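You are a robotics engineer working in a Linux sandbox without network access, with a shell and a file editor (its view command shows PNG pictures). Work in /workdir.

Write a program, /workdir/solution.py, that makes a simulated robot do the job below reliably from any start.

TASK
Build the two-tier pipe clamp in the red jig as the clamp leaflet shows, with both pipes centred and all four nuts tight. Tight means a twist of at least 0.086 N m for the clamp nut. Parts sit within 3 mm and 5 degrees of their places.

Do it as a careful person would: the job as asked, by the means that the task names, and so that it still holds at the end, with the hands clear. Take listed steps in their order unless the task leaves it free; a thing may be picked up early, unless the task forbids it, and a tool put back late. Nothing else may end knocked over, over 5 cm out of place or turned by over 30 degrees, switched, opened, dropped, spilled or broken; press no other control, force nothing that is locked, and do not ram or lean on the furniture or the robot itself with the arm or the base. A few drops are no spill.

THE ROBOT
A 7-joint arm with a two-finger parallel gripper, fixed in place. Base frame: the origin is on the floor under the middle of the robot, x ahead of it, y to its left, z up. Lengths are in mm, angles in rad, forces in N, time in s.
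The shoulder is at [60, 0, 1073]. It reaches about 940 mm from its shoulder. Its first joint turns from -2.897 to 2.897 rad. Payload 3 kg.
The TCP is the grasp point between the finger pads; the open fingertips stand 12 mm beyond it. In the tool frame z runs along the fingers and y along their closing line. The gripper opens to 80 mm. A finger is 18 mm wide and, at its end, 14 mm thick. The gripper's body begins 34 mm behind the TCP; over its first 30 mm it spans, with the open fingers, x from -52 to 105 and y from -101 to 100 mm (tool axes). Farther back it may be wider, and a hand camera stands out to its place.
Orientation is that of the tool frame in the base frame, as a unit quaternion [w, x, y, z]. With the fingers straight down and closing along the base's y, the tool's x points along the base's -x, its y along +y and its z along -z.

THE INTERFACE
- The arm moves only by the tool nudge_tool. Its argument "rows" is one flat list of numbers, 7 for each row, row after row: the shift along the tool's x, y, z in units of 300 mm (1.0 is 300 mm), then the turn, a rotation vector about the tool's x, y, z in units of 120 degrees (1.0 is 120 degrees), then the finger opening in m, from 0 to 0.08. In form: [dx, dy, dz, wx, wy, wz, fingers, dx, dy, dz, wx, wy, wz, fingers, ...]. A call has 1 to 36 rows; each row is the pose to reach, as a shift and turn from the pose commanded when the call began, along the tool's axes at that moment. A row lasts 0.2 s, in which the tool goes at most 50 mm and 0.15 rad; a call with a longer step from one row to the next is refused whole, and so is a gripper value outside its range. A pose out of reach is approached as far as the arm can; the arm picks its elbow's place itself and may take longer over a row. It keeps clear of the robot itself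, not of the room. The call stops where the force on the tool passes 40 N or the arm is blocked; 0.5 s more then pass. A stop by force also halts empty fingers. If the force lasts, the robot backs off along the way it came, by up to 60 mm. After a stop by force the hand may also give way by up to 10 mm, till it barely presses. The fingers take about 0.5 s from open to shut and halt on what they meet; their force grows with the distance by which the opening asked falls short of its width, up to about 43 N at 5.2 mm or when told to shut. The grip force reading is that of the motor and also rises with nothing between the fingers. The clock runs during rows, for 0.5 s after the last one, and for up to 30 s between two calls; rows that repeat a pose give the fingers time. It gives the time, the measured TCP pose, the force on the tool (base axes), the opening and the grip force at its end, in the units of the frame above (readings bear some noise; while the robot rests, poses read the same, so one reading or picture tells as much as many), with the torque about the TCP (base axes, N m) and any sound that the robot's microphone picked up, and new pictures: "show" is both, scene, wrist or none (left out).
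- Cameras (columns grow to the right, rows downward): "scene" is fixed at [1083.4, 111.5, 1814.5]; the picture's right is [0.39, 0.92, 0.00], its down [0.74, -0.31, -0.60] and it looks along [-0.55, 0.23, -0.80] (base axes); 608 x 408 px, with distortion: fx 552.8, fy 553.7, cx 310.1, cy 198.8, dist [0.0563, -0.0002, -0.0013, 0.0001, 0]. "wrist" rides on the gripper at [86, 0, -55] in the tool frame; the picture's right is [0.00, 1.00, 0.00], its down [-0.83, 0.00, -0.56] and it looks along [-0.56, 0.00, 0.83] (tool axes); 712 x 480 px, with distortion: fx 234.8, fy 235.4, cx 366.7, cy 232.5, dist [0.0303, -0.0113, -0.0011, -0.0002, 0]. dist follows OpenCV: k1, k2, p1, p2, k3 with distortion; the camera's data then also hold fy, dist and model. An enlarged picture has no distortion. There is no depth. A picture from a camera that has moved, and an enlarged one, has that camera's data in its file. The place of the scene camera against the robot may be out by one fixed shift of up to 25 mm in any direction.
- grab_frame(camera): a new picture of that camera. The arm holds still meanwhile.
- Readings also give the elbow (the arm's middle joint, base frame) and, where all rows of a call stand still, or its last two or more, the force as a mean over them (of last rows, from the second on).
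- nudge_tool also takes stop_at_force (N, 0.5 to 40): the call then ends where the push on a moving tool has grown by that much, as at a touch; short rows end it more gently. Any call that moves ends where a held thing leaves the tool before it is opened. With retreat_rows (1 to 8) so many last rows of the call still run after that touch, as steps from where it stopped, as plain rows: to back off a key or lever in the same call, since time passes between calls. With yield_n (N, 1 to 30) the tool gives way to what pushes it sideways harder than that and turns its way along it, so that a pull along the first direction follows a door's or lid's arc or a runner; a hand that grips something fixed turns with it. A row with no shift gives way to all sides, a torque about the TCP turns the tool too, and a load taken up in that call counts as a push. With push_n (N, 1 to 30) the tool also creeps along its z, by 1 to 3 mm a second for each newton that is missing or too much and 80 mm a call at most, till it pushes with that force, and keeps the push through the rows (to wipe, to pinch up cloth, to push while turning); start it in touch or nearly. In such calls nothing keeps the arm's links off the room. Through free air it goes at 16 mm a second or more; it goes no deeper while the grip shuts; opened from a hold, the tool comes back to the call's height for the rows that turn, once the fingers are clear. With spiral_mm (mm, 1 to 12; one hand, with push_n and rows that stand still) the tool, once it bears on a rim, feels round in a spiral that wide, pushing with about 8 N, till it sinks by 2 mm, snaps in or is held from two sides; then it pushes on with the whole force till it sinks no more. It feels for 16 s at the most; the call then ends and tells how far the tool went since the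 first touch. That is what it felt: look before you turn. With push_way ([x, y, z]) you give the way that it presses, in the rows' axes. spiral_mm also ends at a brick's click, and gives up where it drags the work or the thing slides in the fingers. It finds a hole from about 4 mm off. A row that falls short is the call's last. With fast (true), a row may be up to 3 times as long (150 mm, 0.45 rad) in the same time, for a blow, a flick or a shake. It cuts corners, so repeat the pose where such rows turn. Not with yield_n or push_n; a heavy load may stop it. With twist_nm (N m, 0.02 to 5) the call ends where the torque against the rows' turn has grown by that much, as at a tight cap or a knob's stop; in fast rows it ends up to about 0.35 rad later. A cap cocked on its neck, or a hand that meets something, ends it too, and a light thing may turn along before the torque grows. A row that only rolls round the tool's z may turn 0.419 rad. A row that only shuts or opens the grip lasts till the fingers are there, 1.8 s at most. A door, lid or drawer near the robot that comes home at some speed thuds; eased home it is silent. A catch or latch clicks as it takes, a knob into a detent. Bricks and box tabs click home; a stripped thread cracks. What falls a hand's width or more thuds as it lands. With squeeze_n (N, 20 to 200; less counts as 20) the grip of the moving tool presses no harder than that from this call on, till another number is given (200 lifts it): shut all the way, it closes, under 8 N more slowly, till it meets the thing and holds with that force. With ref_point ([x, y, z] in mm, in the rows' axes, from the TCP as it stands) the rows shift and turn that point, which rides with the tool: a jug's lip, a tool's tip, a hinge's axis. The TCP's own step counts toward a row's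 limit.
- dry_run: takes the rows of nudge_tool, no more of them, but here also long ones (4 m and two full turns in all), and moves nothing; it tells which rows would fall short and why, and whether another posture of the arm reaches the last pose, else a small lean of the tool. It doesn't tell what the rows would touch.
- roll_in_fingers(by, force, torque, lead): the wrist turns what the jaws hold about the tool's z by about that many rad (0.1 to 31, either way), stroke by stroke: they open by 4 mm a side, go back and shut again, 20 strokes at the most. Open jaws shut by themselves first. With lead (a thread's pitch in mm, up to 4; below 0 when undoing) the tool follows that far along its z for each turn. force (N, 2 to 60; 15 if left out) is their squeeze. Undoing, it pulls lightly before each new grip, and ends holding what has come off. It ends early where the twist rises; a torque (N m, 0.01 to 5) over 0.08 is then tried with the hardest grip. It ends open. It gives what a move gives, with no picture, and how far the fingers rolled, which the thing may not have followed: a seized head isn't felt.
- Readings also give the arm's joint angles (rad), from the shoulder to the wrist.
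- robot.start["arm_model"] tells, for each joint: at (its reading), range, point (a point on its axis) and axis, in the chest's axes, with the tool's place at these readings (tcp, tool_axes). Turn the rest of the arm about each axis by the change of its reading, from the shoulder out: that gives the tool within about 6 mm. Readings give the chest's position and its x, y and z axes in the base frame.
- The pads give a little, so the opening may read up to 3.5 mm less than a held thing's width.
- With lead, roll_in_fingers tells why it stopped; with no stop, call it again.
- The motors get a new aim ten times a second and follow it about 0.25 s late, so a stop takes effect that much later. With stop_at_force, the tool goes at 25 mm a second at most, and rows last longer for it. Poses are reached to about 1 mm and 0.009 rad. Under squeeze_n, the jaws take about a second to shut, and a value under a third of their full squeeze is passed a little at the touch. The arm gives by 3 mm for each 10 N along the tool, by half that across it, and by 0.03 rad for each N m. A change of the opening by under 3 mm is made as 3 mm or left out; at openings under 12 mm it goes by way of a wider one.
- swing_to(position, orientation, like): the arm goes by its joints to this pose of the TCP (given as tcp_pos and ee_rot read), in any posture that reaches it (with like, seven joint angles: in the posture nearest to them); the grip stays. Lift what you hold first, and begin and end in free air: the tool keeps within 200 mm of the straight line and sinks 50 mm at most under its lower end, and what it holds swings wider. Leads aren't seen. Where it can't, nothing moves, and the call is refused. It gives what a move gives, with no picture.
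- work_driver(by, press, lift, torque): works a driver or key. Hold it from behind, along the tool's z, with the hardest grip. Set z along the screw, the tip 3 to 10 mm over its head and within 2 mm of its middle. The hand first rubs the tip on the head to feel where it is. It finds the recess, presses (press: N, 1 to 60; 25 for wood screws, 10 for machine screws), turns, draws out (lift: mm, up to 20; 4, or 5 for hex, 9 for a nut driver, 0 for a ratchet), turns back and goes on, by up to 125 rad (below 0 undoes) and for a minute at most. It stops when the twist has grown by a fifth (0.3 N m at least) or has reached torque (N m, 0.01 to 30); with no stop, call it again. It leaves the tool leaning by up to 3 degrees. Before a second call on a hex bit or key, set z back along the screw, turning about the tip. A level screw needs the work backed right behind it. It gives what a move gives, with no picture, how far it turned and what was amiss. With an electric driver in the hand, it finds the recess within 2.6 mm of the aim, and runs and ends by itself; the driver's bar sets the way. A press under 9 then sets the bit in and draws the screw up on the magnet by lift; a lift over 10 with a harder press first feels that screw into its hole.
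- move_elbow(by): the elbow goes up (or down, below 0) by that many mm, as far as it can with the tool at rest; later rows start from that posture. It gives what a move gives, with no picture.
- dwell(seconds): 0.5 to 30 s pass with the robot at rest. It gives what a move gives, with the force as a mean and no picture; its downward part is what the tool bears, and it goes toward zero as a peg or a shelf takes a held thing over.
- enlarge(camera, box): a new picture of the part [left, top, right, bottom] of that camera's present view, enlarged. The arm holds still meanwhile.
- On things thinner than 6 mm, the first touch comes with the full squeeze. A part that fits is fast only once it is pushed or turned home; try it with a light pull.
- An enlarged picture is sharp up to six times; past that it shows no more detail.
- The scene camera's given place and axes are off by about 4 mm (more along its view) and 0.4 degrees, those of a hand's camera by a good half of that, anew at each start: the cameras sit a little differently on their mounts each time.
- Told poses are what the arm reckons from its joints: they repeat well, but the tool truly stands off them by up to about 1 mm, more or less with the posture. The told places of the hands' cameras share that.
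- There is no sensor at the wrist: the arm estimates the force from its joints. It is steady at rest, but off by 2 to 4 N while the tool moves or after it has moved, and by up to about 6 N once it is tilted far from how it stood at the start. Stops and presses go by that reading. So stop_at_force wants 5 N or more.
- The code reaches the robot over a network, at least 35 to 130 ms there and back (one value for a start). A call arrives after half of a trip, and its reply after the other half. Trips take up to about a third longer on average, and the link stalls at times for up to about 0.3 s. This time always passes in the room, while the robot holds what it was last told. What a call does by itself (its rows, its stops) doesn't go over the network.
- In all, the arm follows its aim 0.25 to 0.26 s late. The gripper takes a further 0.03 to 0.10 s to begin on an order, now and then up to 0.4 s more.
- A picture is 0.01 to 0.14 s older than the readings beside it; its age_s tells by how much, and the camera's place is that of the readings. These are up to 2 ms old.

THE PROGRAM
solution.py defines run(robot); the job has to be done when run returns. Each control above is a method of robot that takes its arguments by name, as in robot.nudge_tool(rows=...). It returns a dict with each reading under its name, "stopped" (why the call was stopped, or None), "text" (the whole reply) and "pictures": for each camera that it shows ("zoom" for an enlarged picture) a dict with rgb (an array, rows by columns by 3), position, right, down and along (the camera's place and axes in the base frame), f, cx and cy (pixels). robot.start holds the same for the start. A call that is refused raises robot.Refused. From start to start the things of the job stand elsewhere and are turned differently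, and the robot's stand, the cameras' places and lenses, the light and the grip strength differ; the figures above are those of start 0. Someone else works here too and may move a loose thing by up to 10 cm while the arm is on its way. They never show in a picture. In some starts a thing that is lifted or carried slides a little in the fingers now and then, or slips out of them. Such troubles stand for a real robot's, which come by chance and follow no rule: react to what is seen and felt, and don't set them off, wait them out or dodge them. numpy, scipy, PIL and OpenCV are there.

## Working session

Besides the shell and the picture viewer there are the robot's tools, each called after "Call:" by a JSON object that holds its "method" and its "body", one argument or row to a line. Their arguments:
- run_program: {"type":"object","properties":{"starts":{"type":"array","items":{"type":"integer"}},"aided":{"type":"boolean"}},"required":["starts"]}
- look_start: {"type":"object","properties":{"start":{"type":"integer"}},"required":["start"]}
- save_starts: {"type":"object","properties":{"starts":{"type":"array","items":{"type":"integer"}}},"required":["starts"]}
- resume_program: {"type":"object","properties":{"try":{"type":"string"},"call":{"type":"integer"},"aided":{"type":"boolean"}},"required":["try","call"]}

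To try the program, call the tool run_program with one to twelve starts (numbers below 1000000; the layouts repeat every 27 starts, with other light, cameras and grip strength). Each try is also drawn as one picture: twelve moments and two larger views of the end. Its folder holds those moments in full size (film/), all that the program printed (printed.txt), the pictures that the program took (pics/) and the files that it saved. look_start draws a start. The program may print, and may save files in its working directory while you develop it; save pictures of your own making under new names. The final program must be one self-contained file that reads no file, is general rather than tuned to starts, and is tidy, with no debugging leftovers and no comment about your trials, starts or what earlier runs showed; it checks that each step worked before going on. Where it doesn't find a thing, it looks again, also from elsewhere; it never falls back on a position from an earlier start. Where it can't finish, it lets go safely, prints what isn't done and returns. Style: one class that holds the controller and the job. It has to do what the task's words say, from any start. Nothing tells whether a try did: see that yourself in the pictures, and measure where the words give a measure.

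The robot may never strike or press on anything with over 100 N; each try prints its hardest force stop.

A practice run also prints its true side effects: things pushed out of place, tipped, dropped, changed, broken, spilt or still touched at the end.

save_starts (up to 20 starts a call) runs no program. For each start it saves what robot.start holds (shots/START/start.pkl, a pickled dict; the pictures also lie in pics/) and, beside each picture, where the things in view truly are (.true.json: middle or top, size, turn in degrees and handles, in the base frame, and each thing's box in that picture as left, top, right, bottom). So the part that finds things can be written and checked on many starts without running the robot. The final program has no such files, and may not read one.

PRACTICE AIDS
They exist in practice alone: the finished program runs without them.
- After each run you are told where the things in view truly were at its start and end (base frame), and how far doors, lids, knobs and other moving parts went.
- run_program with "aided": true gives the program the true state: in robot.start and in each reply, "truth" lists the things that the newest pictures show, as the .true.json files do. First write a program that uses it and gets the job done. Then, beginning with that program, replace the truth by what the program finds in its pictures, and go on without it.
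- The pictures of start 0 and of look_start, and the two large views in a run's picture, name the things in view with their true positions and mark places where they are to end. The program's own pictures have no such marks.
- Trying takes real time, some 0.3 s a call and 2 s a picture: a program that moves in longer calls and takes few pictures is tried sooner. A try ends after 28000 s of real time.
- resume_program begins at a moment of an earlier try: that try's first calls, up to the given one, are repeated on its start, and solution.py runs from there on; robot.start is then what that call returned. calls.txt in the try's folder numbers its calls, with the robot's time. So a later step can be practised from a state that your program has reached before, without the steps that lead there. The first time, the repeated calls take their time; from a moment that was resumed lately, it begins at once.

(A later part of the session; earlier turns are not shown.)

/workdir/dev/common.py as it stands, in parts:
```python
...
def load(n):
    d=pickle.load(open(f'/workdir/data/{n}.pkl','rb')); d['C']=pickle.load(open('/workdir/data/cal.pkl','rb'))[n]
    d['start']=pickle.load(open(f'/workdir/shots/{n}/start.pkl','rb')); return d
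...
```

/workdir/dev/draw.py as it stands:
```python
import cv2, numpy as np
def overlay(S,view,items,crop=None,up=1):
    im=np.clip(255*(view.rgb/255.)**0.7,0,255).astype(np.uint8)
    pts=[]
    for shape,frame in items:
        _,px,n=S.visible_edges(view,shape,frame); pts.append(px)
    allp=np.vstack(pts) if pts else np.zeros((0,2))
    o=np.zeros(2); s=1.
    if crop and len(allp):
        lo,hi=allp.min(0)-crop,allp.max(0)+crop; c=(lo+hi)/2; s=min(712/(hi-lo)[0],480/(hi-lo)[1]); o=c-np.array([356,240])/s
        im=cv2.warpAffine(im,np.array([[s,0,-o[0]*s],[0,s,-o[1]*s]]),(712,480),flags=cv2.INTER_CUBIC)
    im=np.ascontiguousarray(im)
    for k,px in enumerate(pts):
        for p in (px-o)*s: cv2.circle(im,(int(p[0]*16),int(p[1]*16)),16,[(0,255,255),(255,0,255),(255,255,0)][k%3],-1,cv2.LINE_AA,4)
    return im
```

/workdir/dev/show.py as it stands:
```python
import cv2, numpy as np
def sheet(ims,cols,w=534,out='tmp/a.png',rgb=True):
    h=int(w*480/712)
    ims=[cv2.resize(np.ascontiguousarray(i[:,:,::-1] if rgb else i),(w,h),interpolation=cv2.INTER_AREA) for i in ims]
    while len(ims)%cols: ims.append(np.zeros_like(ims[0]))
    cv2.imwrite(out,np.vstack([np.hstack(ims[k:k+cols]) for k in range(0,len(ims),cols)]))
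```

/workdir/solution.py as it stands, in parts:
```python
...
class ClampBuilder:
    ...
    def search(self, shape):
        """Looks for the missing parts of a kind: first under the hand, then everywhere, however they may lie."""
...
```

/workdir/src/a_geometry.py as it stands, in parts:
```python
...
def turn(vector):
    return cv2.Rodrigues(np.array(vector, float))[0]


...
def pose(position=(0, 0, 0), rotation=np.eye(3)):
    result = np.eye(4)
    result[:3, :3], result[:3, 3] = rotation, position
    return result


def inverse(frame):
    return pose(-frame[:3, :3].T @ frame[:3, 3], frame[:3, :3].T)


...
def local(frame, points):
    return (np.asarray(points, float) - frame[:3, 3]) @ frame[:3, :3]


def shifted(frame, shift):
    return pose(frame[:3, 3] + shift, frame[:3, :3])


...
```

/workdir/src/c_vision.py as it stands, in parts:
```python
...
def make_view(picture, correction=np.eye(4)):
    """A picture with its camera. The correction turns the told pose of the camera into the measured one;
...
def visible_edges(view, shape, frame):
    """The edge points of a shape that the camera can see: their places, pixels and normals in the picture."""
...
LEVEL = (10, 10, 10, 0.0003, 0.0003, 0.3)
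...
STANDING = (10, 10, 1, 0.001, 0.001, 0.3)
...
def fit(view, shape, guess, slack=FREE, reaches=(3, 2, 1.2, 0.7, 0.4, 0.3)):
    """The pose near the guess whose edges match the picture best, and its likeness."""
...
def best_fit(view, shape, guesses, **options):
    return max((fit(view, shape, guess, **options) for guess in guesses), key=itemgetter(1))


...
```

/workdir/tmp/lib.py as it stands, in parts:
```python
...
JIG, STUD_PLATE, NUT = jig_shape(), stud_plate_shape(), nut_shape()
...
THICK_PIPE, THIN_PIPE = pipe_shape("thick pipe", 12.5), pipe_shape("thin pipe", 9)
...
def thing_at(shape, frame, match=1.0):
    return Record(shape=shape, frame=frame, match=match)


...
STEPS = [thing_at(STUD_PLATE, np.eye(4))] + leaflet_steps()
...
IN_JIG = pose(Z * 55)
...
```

Call:
{"method": "run_program", "body": {
  "starts": [125,127,128,129,130,131,132,133,134,135,136,137]
}}

```text
start 125: the program ran to its end; ended at 1082 s after 595 calls; force stops 0; side effects: none; picture: runs/028_start125/film.png
truly, at the start (base frame, mm): red clamp jig middle [385.0, 491.0, 760.0], turned -47.0 degrees; stud plate middle [466.0, 566.0, 807.0], turned -47.0 degrees; green half shell middle [213.0, 516.0, 759.0], turned -47.0 degrees; green half shell middle [149.0, 532.0, 759.0], turned 141.0 degrees; thick steel pipe middle [301.0, 413.0, 761.0], turned -138.0 degrees; green half shell middle [131.0, 604.0, 759.0], turned -47.0 degrees; green half shell middle [290.0, 587.0, 759.0], turned -47.0 degrees; gold spacer plate middle [396.0, 318.0, 759.0], turned -47.0 degrees; gold spacer plate middle [437.0, 274.0, 759.0], turned -47.0 degrees; black half shell middle [289.0, 778.0, 757.0], turned 176.0 degrees; black half shell middle [138.0, 698.0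, 752.0], turned 161.0 degrees; thin steel pipe middle [595.0, 427.0, 758.0], turned 43.0 degrees; black half shell middle [367.0, 658.0, 757.0], turned -47.0 degrees; black half shell middle [326.0, 702.0, 757.0], turned -47.0 degrees; silver cover plate middle [469.0, 386.0, 760.0], turned -47.0 degrees; silver cover plate middle [510.0, 341.0, 760.0], turned -47.0 degrees
truly, at the end (base frame, mm): red clamp jig middle [385.0, 491.0, 760.0], turned -47.0 degrees; stud plate middle [385.0, 490.0, 815.0], turned -47.0 degrees; green half shell middle [352.0, 528.0, 782.0], turned -47.0 degrees; green half shell middle [419.0, 455.0, 782.0], turned 133.0 degrees; thick steel pipe middle [386.0, 491.0, 791.0], turned 43.0 degrees; green half shell middle [420.0, 454.0, 802.0], turned -47.0 degrees; green half shell middle [352.0, 528.0, 802.0], turned -47.0 degrees; gold spacer plate middle [351.0, 526.0, 814.0], turned -47.0 degrees; gold spacer plate middle [419.0, 454.0, 814.0], turned -47.0 degrees; black half shell middle [351.0, 527.0, 824.0], turned 133.0 degrees; black half shell middle [419.0, 454.0, 824.0], turned 133.0 degrees; thin steel pipe middle [385.0, 490.0, 831.0], turned 43.0 degrees; black half shell middle [351.0, 527.0, 840.0], turned -46.0 degrees; black half shell middle [419.0, 454.0, 840.0], turned -47.0 degrees; silver cover plate middle [351.0, 527.0, 851.0], turned -47.0 degrees; silver cover plate middle [419.0, 454.0, 851.0], turned -48.0 degrees
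Going for the nut again: the nut could not be fitted as it was held.
The clamp is built and its four nuts are tight.

start 127: the program ran to its end; ended at 2309 s after 1382 calls; force stops 0; side effects: none; picture: runs/028_start127/film.png
truly, at the start (base frame, mm): red clamp jig middle [156.0, 531.0, 760.0], turned -5.0 degrees; stud plate middle [166.0, 641.0, 807.0], turned -5.0 degrees; green half shell middle [9.0, 382.0, 759.0], turned 17.0 degrees; green half shell middle [-49.0, 439.0, 759.0], turned -5.0 degrees; thick steel pipe middle [145.0, 417.0, 761.0], turned -96.0 degrees; green half shell middle [-108.0, 445.0, 759.0], turned -5.0 degrees; green half shell middle [21.0, 538.0, 759.0], turned -5.0 degrees; gold spacer plate middle [280.0, 409.0, 759.0], turned -5.0 degrees; gold spacer plate middle [340.0, 404.0, 759.0], turned -5.0 degrees; black half shell middle [-39.0, 544.0, 757.0], turned -5.0 degrees; black half shell middle [-193.0, 462.0, 748.0], turned 119.0 degrees; thin steel pipe middle [355.0, 623.0, 758.0], turned 85.0 degrees; black half shell middle [30.0, 643.0, 757.0], turned -5.0 degrees; black half shell middle [-30.0, 649.0, 757.0], turned -5.0 degrees; silver cover plate middle [289.0, 509.0, 760.0], turned -5.0 degrees; silver cover plate middle [349.0, 503.0, 760.0], turned -5.0 degrees
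truly, at the end (base frame, mm): red clamp jig middle [156.0, 531.0, 760.0], turned -6.0 degrees; stud plate middle [156.0, 531.0, 815.0], turned -6.0 degrees; green half shell middle [106.0, 536.0, 782.0], turned -6.0 degrees; green half shell middle [206.0, 526.0, 782.0], turned -6.0 degrees; thick steel pipe middle [157.0, 531.0, 791.0], turned 84.0 degrees; green half shell middle [205.0, 526.0, 802.0], turned -6.0 degrees; green half shell middle [105.0, 535.0, 802.0], turned -6.0 degrees; gold spacer plate middle [107.0, 537.0, 814.0], turned 175.0 degrees; gold spacer plate middle [206.0, 527.0, 814.0], turned -7.0 degrees; black half shell middle [107.0, 537.0, 824.0], turned -6.0 degrees; black half shell middle [206.0, 526.0, 824.0], turned -7.0 degrees; thin steel pipe middle [156.0, 531.0, 831.0], turned -97.0 degrees; black half shell middle [107.0, 537.0, 840.0], turned -6.0 degrees; black half shell middle [205.0, 525.0, 840.0], turned -7.0 degrees; silver cover plate middle [105.0, 537.0, 851.0], turned -6.0 degrees; silver cover plate middle [206.0, 525.0, 851.0], turned -6.0 degrees
Going for the green half shell again: the arm cannot reach the green half shell.
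Going for the nut again: the nut was no longer where it had been seen.
Going for the nut again: the nut could not be fitted as it was held.
Going for the nut again: the nut could not be fitted as it was held.
The clamp is built and its four nuts are tight.

start 128: the program ran to its end; ended at 1173 s after 707 calls; force stops 0; side effects: none; picture: runs/028_start128/film.png
truly, at the start (base frame, mm): red clamp jig middle [441.0, 425.0, 760.0], turned -4.0 degrees; stud plate middle [449.0, 535.0, 807.0], turned -4.0 degrees; green half shell middle [308.0, 266.0, 757.0], turned 105.0 degrees; green half shell middle [246.0, 340.0, 759.0], turned -87.0 degrees; thick steel pipe middle [433.0, 311.0, 761.0], turned -95.0 degrees; green half shell middle [179.0, 334.0, 759.0], turned -4.0 degrees; green half shell middle [306.0, 430.0, 759.0], turned -4.0 degrees; gold spacer plate middle [568.0, 306.0, 759.0], turned -4.0 degrees; gold spacer plate middle [628.0, 301.0, 759.0], turned -4.0 degrees; black half shell middle [72.0, 309.0, 748.0], turned -127.0 degrees; black half shell middle [206.0, 601.0, 757.0], turned 159.0 degrees; thin steel pipe middle [639.0, 521.0, 758.0], turned 86.0 degrees; black half shell middle [314.0, 535.0, 757.0], turned -4.0 degrees; black half shell middle [254.0, 539.0, 757.0], turned -4.0 degrees; silver cover plate middle [575.0, 406.0, 760.0], turned -4.0 degrees; silver cover plate middle [635.0, 401.0, 760.0], turned -4.0 degrees
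truly, at the end (base frame, mm): red clamp jig middle [441.0, 425.0, 760.0], turned -4.0 degrees; stud plate middle [440.0, 425.0, 815.0], turned -4.0 degrees; green half shell middle [389.0, 428.0, 782.0], turned 176.0 degrees; green half shell middle [489.0, 421.0, 782.0], turned 176.0 degrees; thick steel pipe middle [440.0, 425.0, 791.0], turned 85.0 degrees; green half shell middle [491.0, 420.0, 802.0], turned -4.0 degrees; green half shell middle [391.0, 428.0, 802.0], turned -4.0 degrees; gold spacer plate middle [389.0, 429.0, 814.0], turned -4.0 degrees; gold spacer plate middle [489.0, 421.0, 814.0], turned -4.0 degrees; black half shell middle [489.0, 421.0, 824.0], turned 176.0 degrees; black half shell middle [391.0, 428.0, 824.0], turned 176.0 degrees; thin steel pipe middle [438.0, 424.0, 831.0], turned 86.0 degrees; black half shell middle [391.0, 428.0, 840.0], turned -4.0 degrees; black half shell middle [489.0, 421.0, 840.0], turned -4.0 degrees; silver cover plate middle [391.0, 429.0, 851.0], turned -5.0 degrees; silver cover plate middle [490.0, 421.0, 851.0], turned -5.0 degrees
Going for the green half shell again: the hand met something on its way to the green half shell.
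Going for the green half shell again: the green half shell was no longer where it had been seen.
Going for the nut again: the nut could not be fitted as it was held.
Going for the nut again: the nut could not be fitted as it was held.
Going for the nut again: the nut could not be fitted as it was held.
Going for the nut again: the nut could not be fitted as it was held.
The clamp is built and its four nuts are tight.

start 129: the program ran to its end; ended at 1087 s after 627 calls; force stops 0; side effects: none; picture: runs/028_start129/film.png
truly, at the start (base frame, mm): red clamp jig middle [266.0, 494.0, 760.0], turned -47.0 degrees; stud plate middle [346.0, 569.0, 807.0], turned -47.0 degrees; green half shell middle [93.0, 517.0, 759.0], turned -47.0 degrees; green half shell middle [109.0, 617.0, 759.0], turned -36.0 degrees; thick steel pipe middle [182.0, 415.0, 761.0], turned -137.0 degrees; green half shell middle [11.0, 604.0, 759.0], turned -47.0 degrees; green half shell middle [169.0, 589.0, 759.0], turned -47.0 degrees; gold spacer plate middle [278.0, 320.0, 759.0], turned -47.0 degrees; gold spacer plate middle [319.0, 276.0, 759.0], turned -47.0 degrees; black half shell middle [-21.0, 713.0, 748.0], turned 31.0 degrees; black half shell middle [110.0, 718.0, 757.0], turned -55.0 degrees; thin steel pipe middle [476.0, 430.0, 758.0], turned 43.0 degrees; black half shell middle [246.0, 660.0, 757.0], turned -47.0 degrees; black half shell middle [205.0, 704.0, 757.0], turned -47.0 degrees; silver cover plate middle [351.0, 388.0, 760.0], turned -47.0 degrees; silver cover plate middle [392.0, 345.0, 760.0], turned -47.0 degrees
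truly, at the end (base frame, mm): red clamp jig middle [266.0, 493.0, 760.0], turned -47.0 degrees; stud plate middle [266.0, 493.0, 815.0], turned -47.0 degrees; green half shell middle [232.0, 530.0, 782.0], turned -47.0 degrees; green half shell middle [300.0, 457.0, 782.0], turned -47.0 degrees; thick steel pipe middle [266.0, 493.0, 791.0], turned -137.0 degrees; green half shell middle [301.0, 456.0, 802.0], turned -47.0 degrees; green half shell middle [232.0, 530.0, 802.0], turned -47.0 degrees; gold spacer plate middle [231.0, 529.0, 814.0], turned -47.0 degrees; gold spacer plate middle [300.0, 456.0, 814.0], turned -48.0 degrees; black half shell middle [299.0, 456.0, 824.0], turned -48.0 degrees; black half shell middle [232.0, 529.0, 824.0], turned -48.0 degrees; thin steel pipe middle [266.0, 493.0, 831.0], turned -138.0 degrees; black half shell middle [232.0, 529.0, 840.0], turned -48.0 degrees; black half shell middle [300.0, 456.0, 840.0], turned -48.0 degrees; silver cover plate middle [232.0, 529.0, 851.0], turned -45.0 degrees; silver cover plate middle [299.0, 456.0, 851.0], turned -48.0 degrees
Going for the thick pipe again: stopped in row 4: the held thing left the tool.
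Going for the thick pipe again: the thick pipe did not go in.
The clamp is built and its four nuts are tight.

start 130: the program ran to its end; ended at 1243 s after 704 calls; force stops 0; side effects: none; picture: runs/028_start130/film.png
truly, at the start (base frame, mm): red clamp jig middle [286.0, 575.0, 760.0], turned -2.0 degrees; stud plate middle [289.0, 685.0, 807.0], turned -2.0 degrees; green half shell middle [148.0, 469.0, 759.0], turned -2.0 degrees; green half shell middle [88.0, 471.0, 759.0], turned -2.0 degrees; thick steel pipe middle [282.0, 460.0, 761.0], turned -92.0 degrees; green half shell middle [28.0, 473.0, 759.0], turned -2.0 degrees; green half shell middle [151.0, 574.0, 759.0], turned -2.0 degrees; gold spacer plate middle [417.0, 461.0, 759.0], turned -2.0 degrees; gold spacer plate middle [477.0, 459.0, 759.0], turned -2.0 degrees; black half shell middle [9.0, 688.0, 757.0], turned 145.0 degrees; black half shell middle [-78.0, 502.0, 748.0], turned -178.0 degrees; thin steel pipe middle [479.0, 679.0, 758.0], turned 88.0 degrees; black half shell middle [154.0, 679.0, 757.0], turned -2.0 degrees; black half shell middle [94.0, 681.0, 757.0], turned -2.0 degrees; silver cover plate middle [421.0, 561.0, 760.0], turned -2.0 degrees; silver cover plate middle [481.0, 559.0, 760.0], turned -2.0 degrees
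truly, at the end (base frame, mm): red clamp jig middle [286.0, 575.0, 760.0], turned -2.0 degrees; stud plate middle [286.0, 574.0, 815.0], turned -2.0 degrees; green half shell middle [235.0, 576.0, 782.0], turned -2.0 degrees; green half shell middle [336.0, 573.0, 782.0], turned -2.0 degrees; thick steel pipe middle [285.0, 575.0, 791.0], turned 88.0 degrees; green half shell middle [336.0, 573.0, 802.0], turned -2.0 degrees; green half shell middle [236.0, 576.0, 802.0], turned -2.0 degrees; gold spacer plate middle [235.0, 576.0, 814.0], turned -2.0 degrees; gold spacer plate middle [335.0, 572.0, 814.0], turned -2.0 degrees; black half shell middle [236.0, 575.0, 824.0], turned 178.0 degrees; black half shell middle [337.0, 572.0, 824.0], turned 178.0 degrees; thin steel pipe middle [287.0, 574.0, 831.0], turned -92.0 degrees; black half shell middle [236.0, 575.0, 840.0], turned -2.0 degrees; black half shell middle [336.0, 572.0, 840.0], turned -2.0 degrees; silver cover plate middle [236.0, 576.0, 851.0], turned -1.0 degrees; silver cover plate middle [336.0, 572.0, 851.0], turned -2.0 degrees
Going for the thin pipe again: stopped in row 4: the held thing left the tool.
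Going for the black half shell again: the black half shell was no longer where it had been seen.
Going for the black half shell again: the black half shell could not be fitted as it was held.
Going for the nut again: the nut could not be fitted as it was held.
Going for the nut again: the nut could not be fitted as it was held.
The clamp is built and its four nuts are tight.

start 131: the program ran to its end; ended at 1050 s after 610 calls; force stops 0; side effects: none; picture: runs/028_start131/film.png
truly, at the start (base frame, mm): red clamp jig middle [418.0, 409.0, 760.0], turned -6.0 degrees; stud plate middle [430.0, 518.0, 807.0], turned -6.0 degrees; green half shell middle [271.0, 315.0, 759.0], turned -6.0 degrees; green half shell middle [100.0, 549.0, 750.0], turned -79.0 degrees; thick steel pipe middle [405.0, 294.0, 761.0], turned -97.0 degrees; green half shell middle [152.0, 328.0, 759.0], turned -6.0 degrees; green half shell middle [283.0, 419.0, 759.0], turned -6.0 degrees; gold spacer plate middle [539.0, 284.0, 759.0], turned -6.0 degrees; gold spacer plate middle [599.0, 277.0, 759.0], turned -6.0 degrees; black half shell middle [67.0, 319.0, 748.0], turned -164.0 degrees; black half shell middle [187.0, 452.0, 757.0], turned 88.0 degrees; thin steel pipe middle [619.0, 496.0, 758.0], turned 84.0 degrees; black half shell middle [295.0, 523.0, 757.0], turned -6.0 degrees; black half shell middle [235.0, 530.0, 757.0], turned -6.0 degrees; silver cover plate middle [551.0, 383.0, 760.0], turned -6.0 degrees; silver cover plate middle [610.0, 377.0, 760.0], turned -6.0 degrees
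truly, at the end (base frame, mm): red clamp jig middle [418.0, 408.0, 760.0], turned -7.0 degrees; stud plate middle [418.0, 408.0, 815.0], turned -7.0 degrees; green half shell middle [369.0, 415.0, 782.0], turned -7.0 degrees; green half shell middle [468.0, 402.0, 782.0], turned -7.0 degrees; thick steel pipe middle [418.0, 409.0, 792.0], turned 83.0 degrees; green half shell middle [467.0, 403.0, 802.0], turned -7.0 degrees; green half shell middle [369.0, 414.0, 802.0], turned -7.0 degrees; gold spacer plate middle [368.0, 415.0, 814.0], turned -7.0 degrees; gold spacer plate middle [468.0, 402.0, 814.0], turned -7.0 degrees; black half shell middle [468.0, 402.0, 824.0], turned 173.0 degrees; black half shell middle [368.0, 415.0, 824.0], turned 173.0 degrees; thin steel pipe middle [418.0, 409.0, 831.0], turned 83.0 degrees; black half shell middle [368.0, 415.0, 840.0], turned -8.0 degrees; black half shell middle [468.0, 402.0, 840.0], turned -7.0 degrees; silver cover plate middle [369.0, 414.0, 851.0], turned -7.0 degrees; silver cover plate middle [467.0, 403.0, 851.0], turned -8.0 degrees
Going for the green half shell again: stopped in row 4: the held thing left the tool.
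Going for the thick pipe again: the thick pipe was no longer where it had been seen.
Going for the nut again: the nut could not be fitted as it was held.
The clamp is built and its four nuts are tight.

start 132: the program ran to its end; ended at 1053 s after 582 calls; force stops 0; side effects: none; picture: runs/028_start132/film.png
truly, at the start (base frame, mm): red clamp jig middle [250.0, 474.0, 760.0], turned 0.0 degrees; stud plate middle [251.0, 584.0, 807.0], turned 0.0 degrees; green half shell middle [133.0, 369.0, 759.0], turned -174.0 degrees; green half shell middle [-29.0, 438.0, 759.0], turned -77.0 degrees; thick steel pipe middle [249.0, 359.0, 761.0], turned -91.0 degrees; green half shell middle [-6.0, 366.0, 759.0], turned 0.0 degrees; green half shell middle [115.0, 470.0, 759.0], turned 0.0 degrees; gold spacer plate middle [384.0, 363.0, 759.0], turned 0.0 degrees; gold spacer plate middle [444.0, 363.0, 759.0], turned 0.0 degrees; black half shell middle [-100.0, 526.0, 748.0], turned 168.0 degrees; black half shell middle [-92.0, 374.0, 748.0], turned -98.0 degrees; thin steel pipe middle [441.0, 583.0, 758.0], turned 90.0 degrees; black half shell middle [115.0, 575.0, 757.0], turned 0.0 degrees; black half shell middle [55.0, 575.0, 757.0], turned 0.0 degrees; silver cover plate middle [385.0, 463.0, 760.0], turned 0.0 degrees; silver cover plate middle [445.0, 463.0, 760.0], turned 0.0 degrees
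truly, at the end (base frame, mm): red clamp jig middle [250.0, 474.0, 760.0], turned -1.0 degrees; stud plate middle [250.0, 474.0, 815.0], turned -1.0 degrees; green half shell middle [200.0, 474.0, 782.0], turned 179.0 degrees; green half shell middle [300.0, 472.0, 782.0], turned 179.0 degrees; thick steel pipe middle [251.0, 473.0, 791.0], turned -91.0 degrees; green half shell middle [300.0, 472.0, 802.0], turned 1.0 degrees; green half shell middle [199.0, 475.0, 802.0], turned -1.0 degrees; gold spacer plate middle [199.0, 475.0, 814.0], turned -1.0 degrees; gold spacer plate middle [299.0, 473.0, 814.0], turned -1.0 degrees; black half shell middle [200.0, 475.0, 824.0], turned 179.0 degrees; black half shell middle [301.0, 473.0, 824.0], turned 179.0 degrees; thin steel pipe middle [250.0, 474.0, 831.0], turned 89.0 degrees; black half shell middle [201.0, 475.0, 840.0], turned -1.0 degrees; black half shell middle [300.0, 473.0, 840.0], turned -1.0 degrees; silver cover plate middle [200.0, 475.0, 851.0], turned -2.0 degrees; silver cover plate middle [300.0, 473.0, 851.0], turned -1.0 degrees
Going for the nut again: the nut could not be fitted as it was held.
The clamp is built and its four nuts are tight.

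start 133: the program ran to its end; ended at 1135 s after 669 calls; force stops 0; side effects: none; picture: runs/028_start133/film.png
truly, at the start (base frame, mm): red clamp jig middle [263.0, 610.0, 760.0], turned 6.0 degrees; stud plate middle [252.0, 719.0, 807.0], turned 6.0 degrees; green half shell middle [139.0, 487.0, 759.0], turned 6.0 degrees; green half shell middle [-33.0, 713.0, 759.0], turned -88.0 degrees; thick steel pipe middle [274.0, 495.0, 761.0], turned -85.0 degrees; green half shell middle [20.0, 475.0, 759.0], turned 6.0 degrees; green half shell middle [129.0, 591.0, 759.0], turned 6.0 degrees; gold spacer plate middle [408.0, 514.0, 759.0], turned 6.0 degrees; gold spacer plate middle [468.0, 520.0, 759.0], turned 6.0 degrees; black half shell middle [69.0, 585.0, 757.0], turned 6.0 degrees; black half shell middle [-16.0, 635.0, 757.0], turned -65.0 degrees; thin steel pipe middle [441.0, 738.0, 758.0], turned 96.0 degrees; black half shell middle [118.0, 696.0, 757.0], turned 6.0 degrees; black half shell middle [59.0, 690.0, 757.0], turned 6.0 degrees; silver cover plate middle [398.0, 613.0, 760.0], turned 6.0 degrees; silver cover plate middle [458.0, 619.0, 760.0], turned 6.0 degrees
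truly, at the end (base frame, mm): red clamp jig middle [263.0, 609.0, 760.0], turned 6.0 degrees; stud plate middle [264.0, 609.0, 815.0], turned 5.0 degrees; green half shell middle [313.0, 613.0, 782.0], turned 5.0 degrees; green half shell middle [214.0, 605.0, 782.0], turned -175.0 degrees; thick steel pipe middle [263.0, 609.0, 791.0], turned 95.0 degrees; green half shell middle [214.0, 605.0, 802.0], turned 5.0 degrees; green half shell middle [314.0, 614.0, 802.0], turned 4.0 degrees; gold spacer plate middle [314.0, 615.0, 814.0], turned 6.0 degrees; gold spacer plate middle [213.0, 605.0, 814.0], turned 6.0 degrees; black half shell middle [314.0, 615.0, 824.0], turned 6.0 degrees; black half shell middle [213.0, 605.0, 824.0], turned 6.0 degrees; thin steel pipe middle [264.0, 610.0, 831.0], turned 96.0 degrees; black half shell middle [313.0, 615.0, 840.0], turned 6.0 degrees; black half shell middle [213.0, 605.0, 840.0], turned 6.0 degrees; silver cover plate middle [313.0, 614.0, 851.0], turned 3.0 degrees; silver cover plate middle [214.0, 604.0, 851.0], turned 6.0 degrees
Going for the green half shell again: the green half shell was no longer where it had been seen.
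Going for the gold spacer plate again: stopped in row 4: the held thing left the tool.
Going for the silver cover plate again: stopped in row 4: the held thing left the tool.
Going for the nut again: the nut could not be fitted as it was held.
Going for the nut again: the nut could not be fitted as it was held.
The clamp is built and its four nuts are tight.

start 134: the program ran to its end; ended at 1122 s after 671 calls; force stops 0; side effects: none; picture: runs/028_start134/film.png
truly, at the start (base frame, mm): red clamp jig middle [188.0, 566.0, 760.0], turned 5.0 degrees; stud plate middle [179.0, 675.0, 807.0], turned 5.0 degrees; green half shell middle [53.0, 419.0, 759.0], turned -162.0 degrees; green half shell middle [-168.0, 617.0, 750.0], turned 8.0 degrees; thick steel pipe middle [197.0, 451.0, 761.0], turned -86.0 degrees; green half shell middle [-58.0, 436.0, 759.0], turned 5.0 degrees; green half shell middle [53.0, 550.0, 759.0], turned 5.0 degrees; gold spacer plate middle [331.0, 467.0, 759.0], turned 5.0 degrees; gold spacer plate middle [391.0, 471.0, 759.0], turned 5.0 degrees; black half shell middle [-157.0, 472.0, 748.0], turned -152.0 degrees; black half shell middle [-17.0, 551.0, 757.0], turned -128.0 degrees; thin steel pipe middle [368.0, 690.0, 758.0], turned 95.0 degrees; black half shell middle [45.0, 655.0, 757.0], turned 5.0 degrees; black half shell middle [-15.0, 650.0, 757.0], turned 5.0 degrees; silver cover plate middle [323.0, 566.0, 760.0], turned 5.0 degrees; silver cover plate middle [383.0, 571.0, 760.0], turned 5.0 degrees
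truly, at the end (base frame, mm): red clamp jig middle [188.0, 566.0, 760.0], turned 4.0 degrees; stud plate middle [188.0, 566.0, 815.0], turned 4.0 degrees; green half shell middle [239.0, 570.0, 782.0], turned -176.0 degrees; green half shell middle [139.0, 563.0, 782.0], turned 4.0 degrees; thick steel pipe middle [188.0, 567.0, 791.0], turned 94.0 degrees; green half shell middle [138.0, 563.0, 802.0], turned 4.0 degrees; green half shell middle [238.0, 570.0, 802.0], turned 3.0 degrees; gold spacer plate middle [239.0, 570.0, 814.0], turned 4.0 degrees; gold spacer plate middle [139.0, 563.0, 814.0], turned 4.0 degrees; black half shell middle [138.0, 562.0, 824.0], turned -176.0 degrees; black half shell middle [238.0, 570.0, 824.0], turned -176.0 degrees; thin steel pipe middle [188.0, 566.0, 831.0], turned -86.0 degrees; black half shell middle [237.0, 570.0, 840.0], turned 4.0 degrees; black half shell middle [139.0, 562.0, 840.0], turned 4.0 degrees; silver cover plate middle [239.0, 570.0, 851.0], turned 4.0 degrees; silver cover plate middle [138.0, 563.0, 851.0], turned 4.0 degrees
Going for the green half shell again: the green half shell was no longer where it had been seen.
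Going for the nut again: the nut could not be fitted as it was held.
The clamp is built and its four nuts are tight.

start 135: the program ran to its end; ended at 1223 s after 672 calls; force stops 0; side effects: none; picture: runs/028_start135/film.png
truly, at the start (base frame, mm): red clamp jig middle [347.0, 474.0, 760.0], turned 3.0 degrees; stud plate middle [342.0, 584.0, 807.0], turned 3.0 degrees; green half shell middle [218.0, 357.0, 759.0], turned 3.0 degrees; green half shell middle [167.0, 300.0, 758.0], turned 14.0 degrees; thick steel pipe middle [353.0, 359.0, 761.0], turned -88.0 degrees; green half shell middle [98.0, 351.0, 759.0], turned 3.0 degrees; green half shell middle [213.0, 462.0, 759.0], turned 3.0 degrees; gold spacer plate middle [488.0, 371.0, 759.0], turned 3.0 degrees; gold spacer plate middle [548.0, 374.0, 759.0], turned 3.0 degrees; black half shell middle [98.0, 450.0, 757.0], turned 104.0 degrees; black half shell middle [6.0, 419.0, 748.0], turned -13.0 degrees; thin steel pipe middle [531.0, 594.0, 758.0], turned 93.0 degrees; black half shell middle [207.0, 567.0, 757.0], turned 3.0 degrees; black half shell middle [147.0, 564.0, 757.0], turned 3.0 degrees; silver cover plate middle [483.0, 471.0, 760.0], turned 3.0 degrees; silver cover plate middle [542.0, 474.0, 760.0], turned 3.0 degrees
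truly, at the end (base frame, mm): red clamp jig middle [348.0, 474.0, 760.0], turned 3.0 degrees; stud plate middle [348.0, 474.0, 815.0], turned 2.0 degrees; green half shell middle [398.0, 475.0, 782.0], turned 2.0 degrees; green half shell middle [298.0, 472.0, 782.0], turned 2.0 degrees; thick steel pipe middle [348.0, 474.0, 791.0], turned 92.0 degrees; green half shell middle [299.0, 472.0, 802.0], turned 2.0 degrees; green half shell middle [397.0, 475.0, 802.0], turned 2.0 degrees; gold spacer plate middle [397.0, 476.0, 814.0], turned 2.0 degrees; gold spacer plate middle [298.0, 472.0, 814.0], turned 2.0 degrees; black half shell middle [398.0, 476.0, 824.0], turned 2.0 degrees; black half shell middle [298.0, 473.0, 824.0], turned 2.0 degrees; thin steel pipe middle [348.0, 474.0, 831.0], turned -88.0 degrees; black half shell middle [398.0, 477.0, 840.0], turned 2.0 degrees; black half shell middle [298.0, 473.0, 840.0], turned 2.0 degrees; silver cover plate middle [398.0, 476.0, 851.0], turned 2.0 degrees; silver cover plate middle [299.0, 471.0, 851.0], turned 3.0 degrees
Going for the black half shell again: the black half shell was no longer where it had been seen.
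Going for the nut again: the nut could not be fitted as it was held.
Going for the nut again: the nut could not be fitted as it was held.
The clamp is built and its four nuts are tight.

start 136: the program ran to its end; ended at 992 s after 587 calls; force stops 0; side effects: none; picture: runs/028_start136/film.png
truly, at the start (base frame, mm): red clamp jig middle [574.0, 36.0, 760.0], turned -51.0 degrees; stud plate middle [660.0, 105.0, 807.0], turned -51.0 degrees; green half shell middle [398.0, 100.0, 759.0], turned -66.0 degrees; green half shell middle [337.0, 261.0, 750.0], turned -80.0 degrees; thick steel pipe middle [484.0, -35.0, 761.0], turned -142.0 degrees; green half shell middle [329.0, 167.0, 759.0], turned -51.0 degrees; green half shell middle [486.0, 139.0, 759.0], turned -51.0 degrees; gold spacer plate middle [573.0, -138.0, 759.0], turned -51.0 degrees; gold spacer plate middle [610.0, -185.0, 759.0], turned -51.0 degrees; black half shell middle [449.0, 186.0, 757.0], turned -51.0 degrees; black half shell middle [533.0, 422.0, 748.0], turned -1.0 degrees; thin steel pipe middle [779.0, -43.0, 758.0], turned 39.0 degrees; black half shell middle [568.0, 204.0, 757.0], turned -51.0 degrees; black half shell middle [531.0, 251.0, 757.0], turned -51.0 degrees; silver cover plate middle [651.0, -75.0, 760.0], turned -51.0 degrees; silver cover plate middle [688.0, -122.0, 760.0], turned -51.0 degrees
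truly, at the end (base frame, mm): red clamp jig middle [574.0, 36.0, 760.0], turned -52.0 degrees; stud plate middle [574.0, 35.0, 815.0], turned -52.0 degrees; green half shell middle [542.0, 75.0, 782.0], turned -51.0 degrees; green half shell middle [605.0, -4.0, 782.0], turned 129.0 degrees; thick steel pipe middle [573.0, 35.0, 791.0], turned 39.0 degrees; green half shell middle [606.0, -4.0, 802.0], turned -52.0 degrees; green half shell middle [543.0, 74.0, 802.0], turned -51.0 degrees; gold spacer plate middle [542.0, 75.0, 814.0], turned -51.0 degrees; gold spacer plate middle [605.0, -4.0, 814.0], turned -52.0 degrees; black half shell middle [542.0, 74.0, 824.0], turned -52.0 degrees; black half shell middle [604.0, -4.0, 824.0], turned -52.0 degrees; thin steel pipe middle [573.0, 35.0, 831.0], turned 38.0 degrees; black half shell middle [542.0, 74.0, 840.0], turned -51.0 degrees; black half shell middle [604.0, -4.0, 840.0], turned -52.0 degrees; silver cover plate middle [542.0, 74.0, 851.0], turned -52.0 degrees; silver cover plate middle [604.0, -4.0, 851.0], turned -52.0 degrees
The clamp is built and its four nuts are tight.

start 137: the program ran to its end; ended at 1207 s after 685 calls; force stops 0; side effects: none; picture: runs/028_start137/film.png
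truly, at the start (base frame, mm): red clamp jig middle [376.0, 488.0, 760.0], turned -1.0 degrees; stud plate middle [377.0, 598.0, 807.0], turned -1.0 degrees; green half shell middle [239.0, 379.0, 759.0], turned -1.0 degrees; green half shell middle [179.0, 380.0, 759.0], turned -1.0 degrees; thick steel pipe middle [374.0, 373.0, 761.0], turned -91.0 degrees; green half shell middle [119.0, 381.0, 759.0], turned -1.0 degrees; green half shell middle [241.0, 484.0, 759.0], turned -1.0 degrees; gold spacer plate middle [509.0, 376.0, 759.0], turned -1.0 degrees; gold spacer plate middle [569.0, 375.0, 759.0], turned -1.0 degrees; black half shell middle [181.0, 485.0, 757.0], turned -1.0 degrees; black half shell middle [123.0, 546.0, 757.0], turned -155.0 degrees; thin steel pipe middle [567.0, 595.0, 758.0], turned 89.0 degrees; black half shell middle [242.0, 589.0, 757.0], turned -1.0 degrees; black half shell middle [182.0, 590.0, 757.0], turned -1.0 degrees; silver cover plate middle [511.0, 476.0, 760.0], turned -1.0 degrees; silver cover plate middle [571.0, 475.0, 760.0], turned -1.0 degrees
truly, at the end (base frame, mm): red clamp jig middle [376.0, 485.0, 760.0], turned 0.0 degrees; stud plate middle [376.0, 484.0, 815.0], turned 0.0 degrees; green half shell middle [327.0, 484.0, 782.0], turned 0.0 degrees; green half shell middle [427.0, 484.0, 782.0], turned 0.0 degrees; thick steel pipe middle [377.0, 484.0, 791.0], turned 90.0 degrees; green half shell middle [426.0, 484.0, 802.0], turned 0.0 degrees; green half shell middle [327.0, 484.0, 802.0], turned 0.0 degrees; gold spacer plate middle [325.0, 484.0, 814.0], turned 0.0 degrees; gold spacer plate middle [426.0, 485.0, 814.0], turned 1.0 degrees; black half shell middle [326.0, 484.0, 824.0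], turned 1.0 degrees; black half shell middle [426.0, 485.0, 824.0], turned -179.0 degrees; thin steel pipe middle [376.0, 484.0, 831.0], turned 91.0 degrees; black half shell middle [327.0, 483.0, 840.0], turned 0.0 degrees; black half shell middle [426.0, 485.0, 840.0], turned 1.0 degrees; silver cover plate middle [327.0, 483.0, 851.0], turned 0.0 degrees; silver cover plate middle [427.0, 485.0, 851.0], turned 0.0 degrees
Going for the nut again: the nut could not be fitted as it was held.
Going for the nut again: the nut could not be fitted as it was held.
The clamp is built and its four nuts are tight.
```

```bash
cd /workdir; cp solution.py tmp/final_028.py; ls runs/028_start128 runs/028_start128/film; ls runs/028_start128/pics | tail -4; python3 - <<'EOF'
import cv2,numpy as np,glob,re
rows=[]
for s in [125]+list(range(127,138)):
    d='runs/028_start%d/'%s
    calls=[l.split() for l in open(d+'calls.txt')]
    pics=sorted(glob.glob(d+'pics/*zoom.png'),key=lambda f:int(re.search(r'(\d+)_zoom',f)[1]))
    en=[i for i,c in enumerate(calls) if c[3]=='enlarge']
    after=[k for k,i in enumerate(en) if calls[i-1][3]=='roll_in_fingers']
    last=[k for k in after if k+1 not in after]
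    print(s,len(pics),len(en),len(after),len(last))
    if len(pics)!=len(en): continue
    ims=[cv2.resize(cv2.imread(pics[k]),(200,135),interpolation=cv2.INTER_AREA) for k in last]
    im=np.hstack(ims); cv2.putText(im,str(s),(2,16),0,.6,(0,0,255),2); rows.append(im)
if len(rows)%2: rows.append(rows[0]*0)
cv2.imwrite('tmp/a.png',np.vstack([np.hstack(rows[i:i+2]) for i in range(0,len(rows),2)]))
EOF
```

```text
runs/028_start128:
calls.txt
film
film.png
pics
printed.txt
solution.py

runs/028_start128/film:
00_0s.png
01_37s.png
02_71s.png
03_120s.png
04_171s.png
05_241s.png
06_332s.png
07_460s.png
08_654s.png
09_870s.png
10_1039s.png
11_1173s.png
758_zoom.json
758_zoom.png
761_zoom.json
761_zoom.png
125 157 157 12 4
127 489 489 12 4
128 180 180 12 4
129 159 159 12 4
130 195 195 12 4
131 170 170 12 4
132 159 159 12 4
133 179 179 12 4
134 193 193 12 4
135 201 201 12 4
136 159 159 12 4
137 172 172 12 4
```

View /workdir/tmp/a.png

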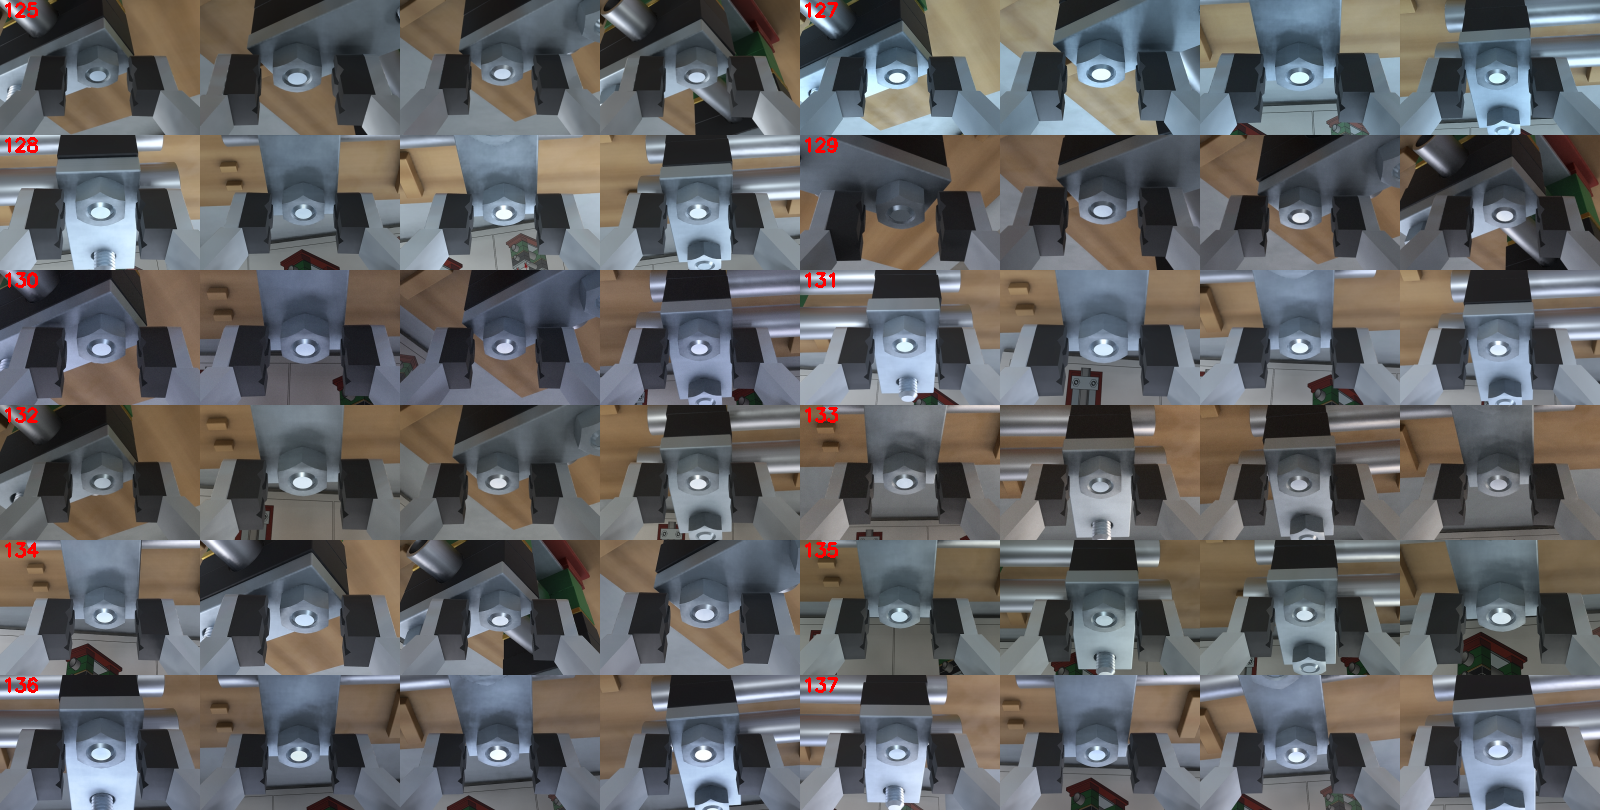

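```bash
cd /workdir && cat runs/028_start128/pics/758_zoom.json | head -c 500; echo; cat > dev/contact.py <<'EOF'
import cv2,numpy as np,glob,re,sys
d='/workdir/runs/%s/'%sys.argv[1]; t0,t1,st=map(float,sys.argv[2:5]); W=int(sys.argv[5]) if len(sys.argv)>5 else 200
calls=[l.split() for l in open(d+'calls.txt')]
pics=sorted(glob.glob(d+'pics/*zoom.png'),key=lambda f:int(re.search(r'(\d+)_zoom',f)[1]))
T=[float(c[1]) for c in calls if c[3]=='enlarge']; ims=[]
for t,p in [(t,p) for t,p in zip(T,pics) if t0<=t<=t1][::int(st)]:
    im=cv2.resize(cv2.imread(p),(W,W*27//40),interpolation=cv2.INTER_AREA); cv2.putText(im,'%s t%d'%(re.search(r'(\d+)_zoom',p)[1],t),(2,14),0,.45,(0,255,255),1); ims.append(im)
n=1600//W
while len(ims)%n: ims.append(ims[0]*0)
cv2.imwrite('/workdir/tmp/%s.png'%(sys.argv[6] if len(sys.argv)>6 else 'a'),np.vstack([np.hstack(ims[i:i+n]) for i in range(0,len(ims),n)]))
EOF
python3 dev/contact.py 028_start128 360 450 1; grep roll_in runs/028_start127/calls.txt | awk '{printf "%s ",$2}'; awk '$4=="enlarge"{h[int($2/100)]++} END{for(k=0;k<24;k++) printf "%d:%d ",k,h[k]}' runs/028_start127/calls.txt
```

```text
{"position": [478.1, 313.9, 924.7], "right": [-0.9921, 0.1249, 0.0113], "down": [0.1088, 0.8115, 0.5741], "along": [0.0625, 0.5708, -0.8187], "f": 857.1, "cx": 344.0, "cy": -29.0, "age_s": 0.039}
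850.7 914.1 925.6 1190.9 1254.3 1265.9 1868.5 1932.3 1954.0 2220.6 2284.3 2306.0 0:47 1:27 2:19 3:20 4:25 5:31 6:29 7:30 8:1 9:22 10:26 11:13 12:11 13:24 14:33 15:20 16:27 17:25 18:5 19:12 20:27 21:12 22:2 23:1 
```

View /workdir/tmp/a.png

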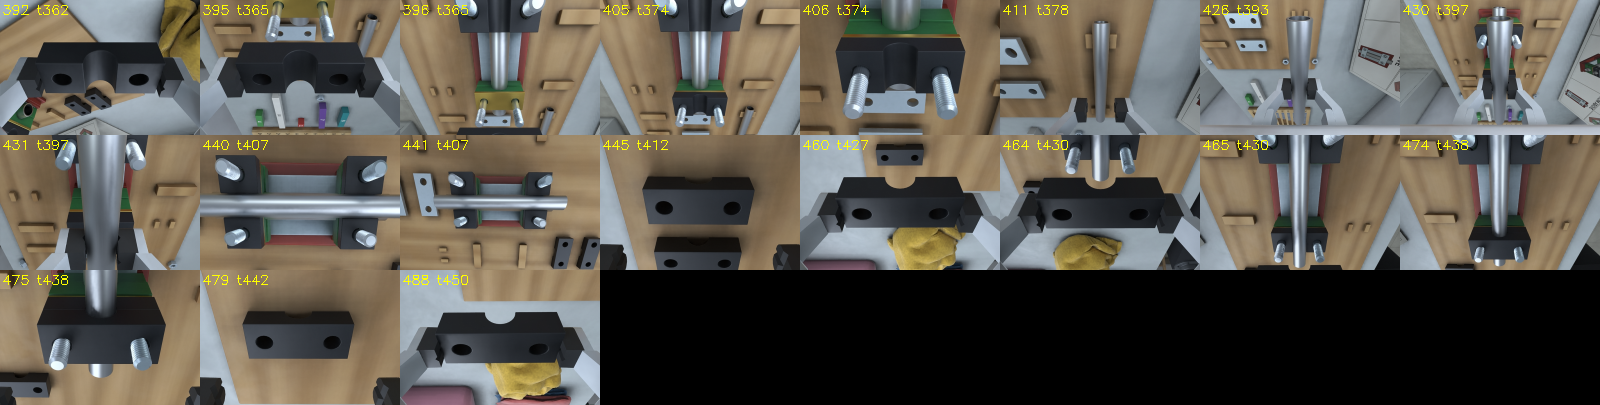

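View /workdir/runs/028_start127/film.png

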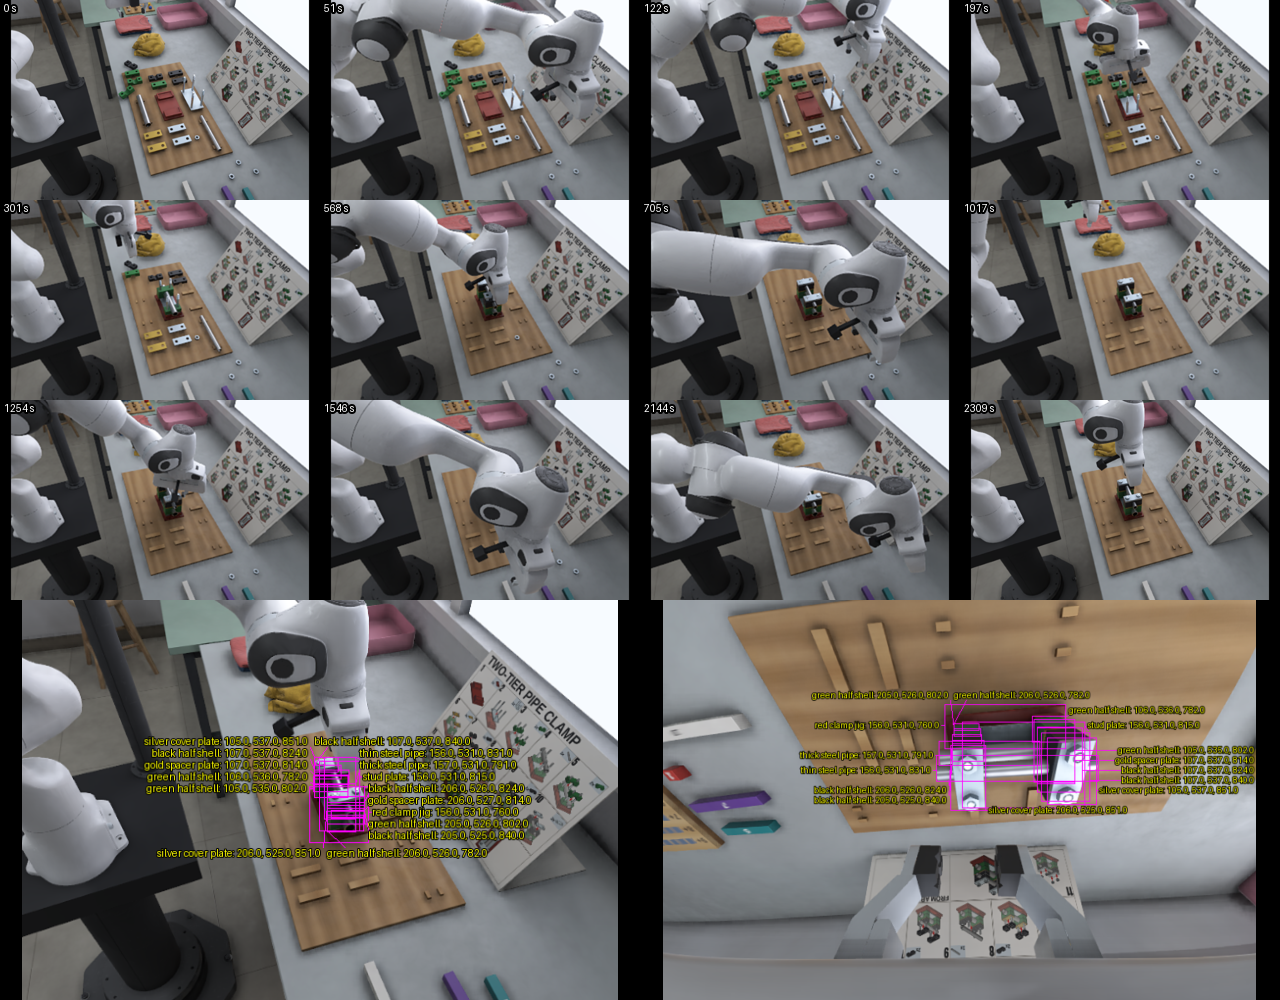

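```bash
cd /workdir && cat >> dev/common.py <<'EOF'
def loadp(run,start,n,C=np.eye(4)):
    import json
    p='/workdir/runs/%03d_start%d/pics/%03d_zoom'%(run,start,n); d=json.load(open(p+'.json')); d['rgb']=cv2.imread(p+'.png')[:,:,::-1]; return make_view(d,C)
EOF
cat > tmp/t2.py <<'EOF'
import sys; sys.path.insert(0,'/workdir/dev')
from common import *
v=loadp(28,128,440); c=pose((440,425,815),turn(Z*np.radians(-4)))
def asm(c,n): return [thing_at(JIG,c@inverse(IN_JIG))]+[thing_at(s.shape,c@s.frame) for s in STEPS[1:n]]
v.screens=asm(c,11)
c,m=best_fit(v,STUD_PLATE,[shifted(c,s) for s in product((-3,0,3),repeat=3)],slack=LEVEL); v.screens=asm(c,11); c,m=fit(v,STUD_PLATE,c,LEVEL); print(c[:3,3],m)
w=loadp(28,128,441); w.screens=asm(c,10); seat=c@STEPS[10].frame
for x in range(-9,10,3):
    f,m=fit(w,THIN_PIPE,seat@pose(X*x),STANDING); print(x,local(seat,f[:3,3]),round(m,2))
f,m=best_fit(w,THIN_PIPE,[seat@pose(X*x) for x in range(-24,25,3)],slack=STANDING)
im=w.rgb.copy(); im=cv2.resize(im,None,fx=2,fy=2)
for p in visible_edges(w,THIN_PIPE,f)[1]: cv2.circle(im,(int(p[0]*2+1),int(p[1]*2+1)),1,(255,0,0),-1)
cv2.imwrite('tmp/a.png',im[250:720,:,::-1])
EOF
python3 tmp/t2.py; python3 dev/contact.py 028_start127 0 75 1 200 b
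```

```text
[440.86 424.1  814.91] 0.6258240158651875
-9 [-8.39 -0.49 -0.96] 0.17
-6 [-0.25 -0.46 -0.93] 0.54
-3 [-0.25 -0.46 -0.93] 0.54
0 [-0.25 -0.46 -0.93] 0.54
3 [-0.25 -0.46 -0.93] 0.54
6 [ 6.16 -0.47 -0.13] 0.18
9 [ 6.19 -0.47 -0.17] 0.18
```

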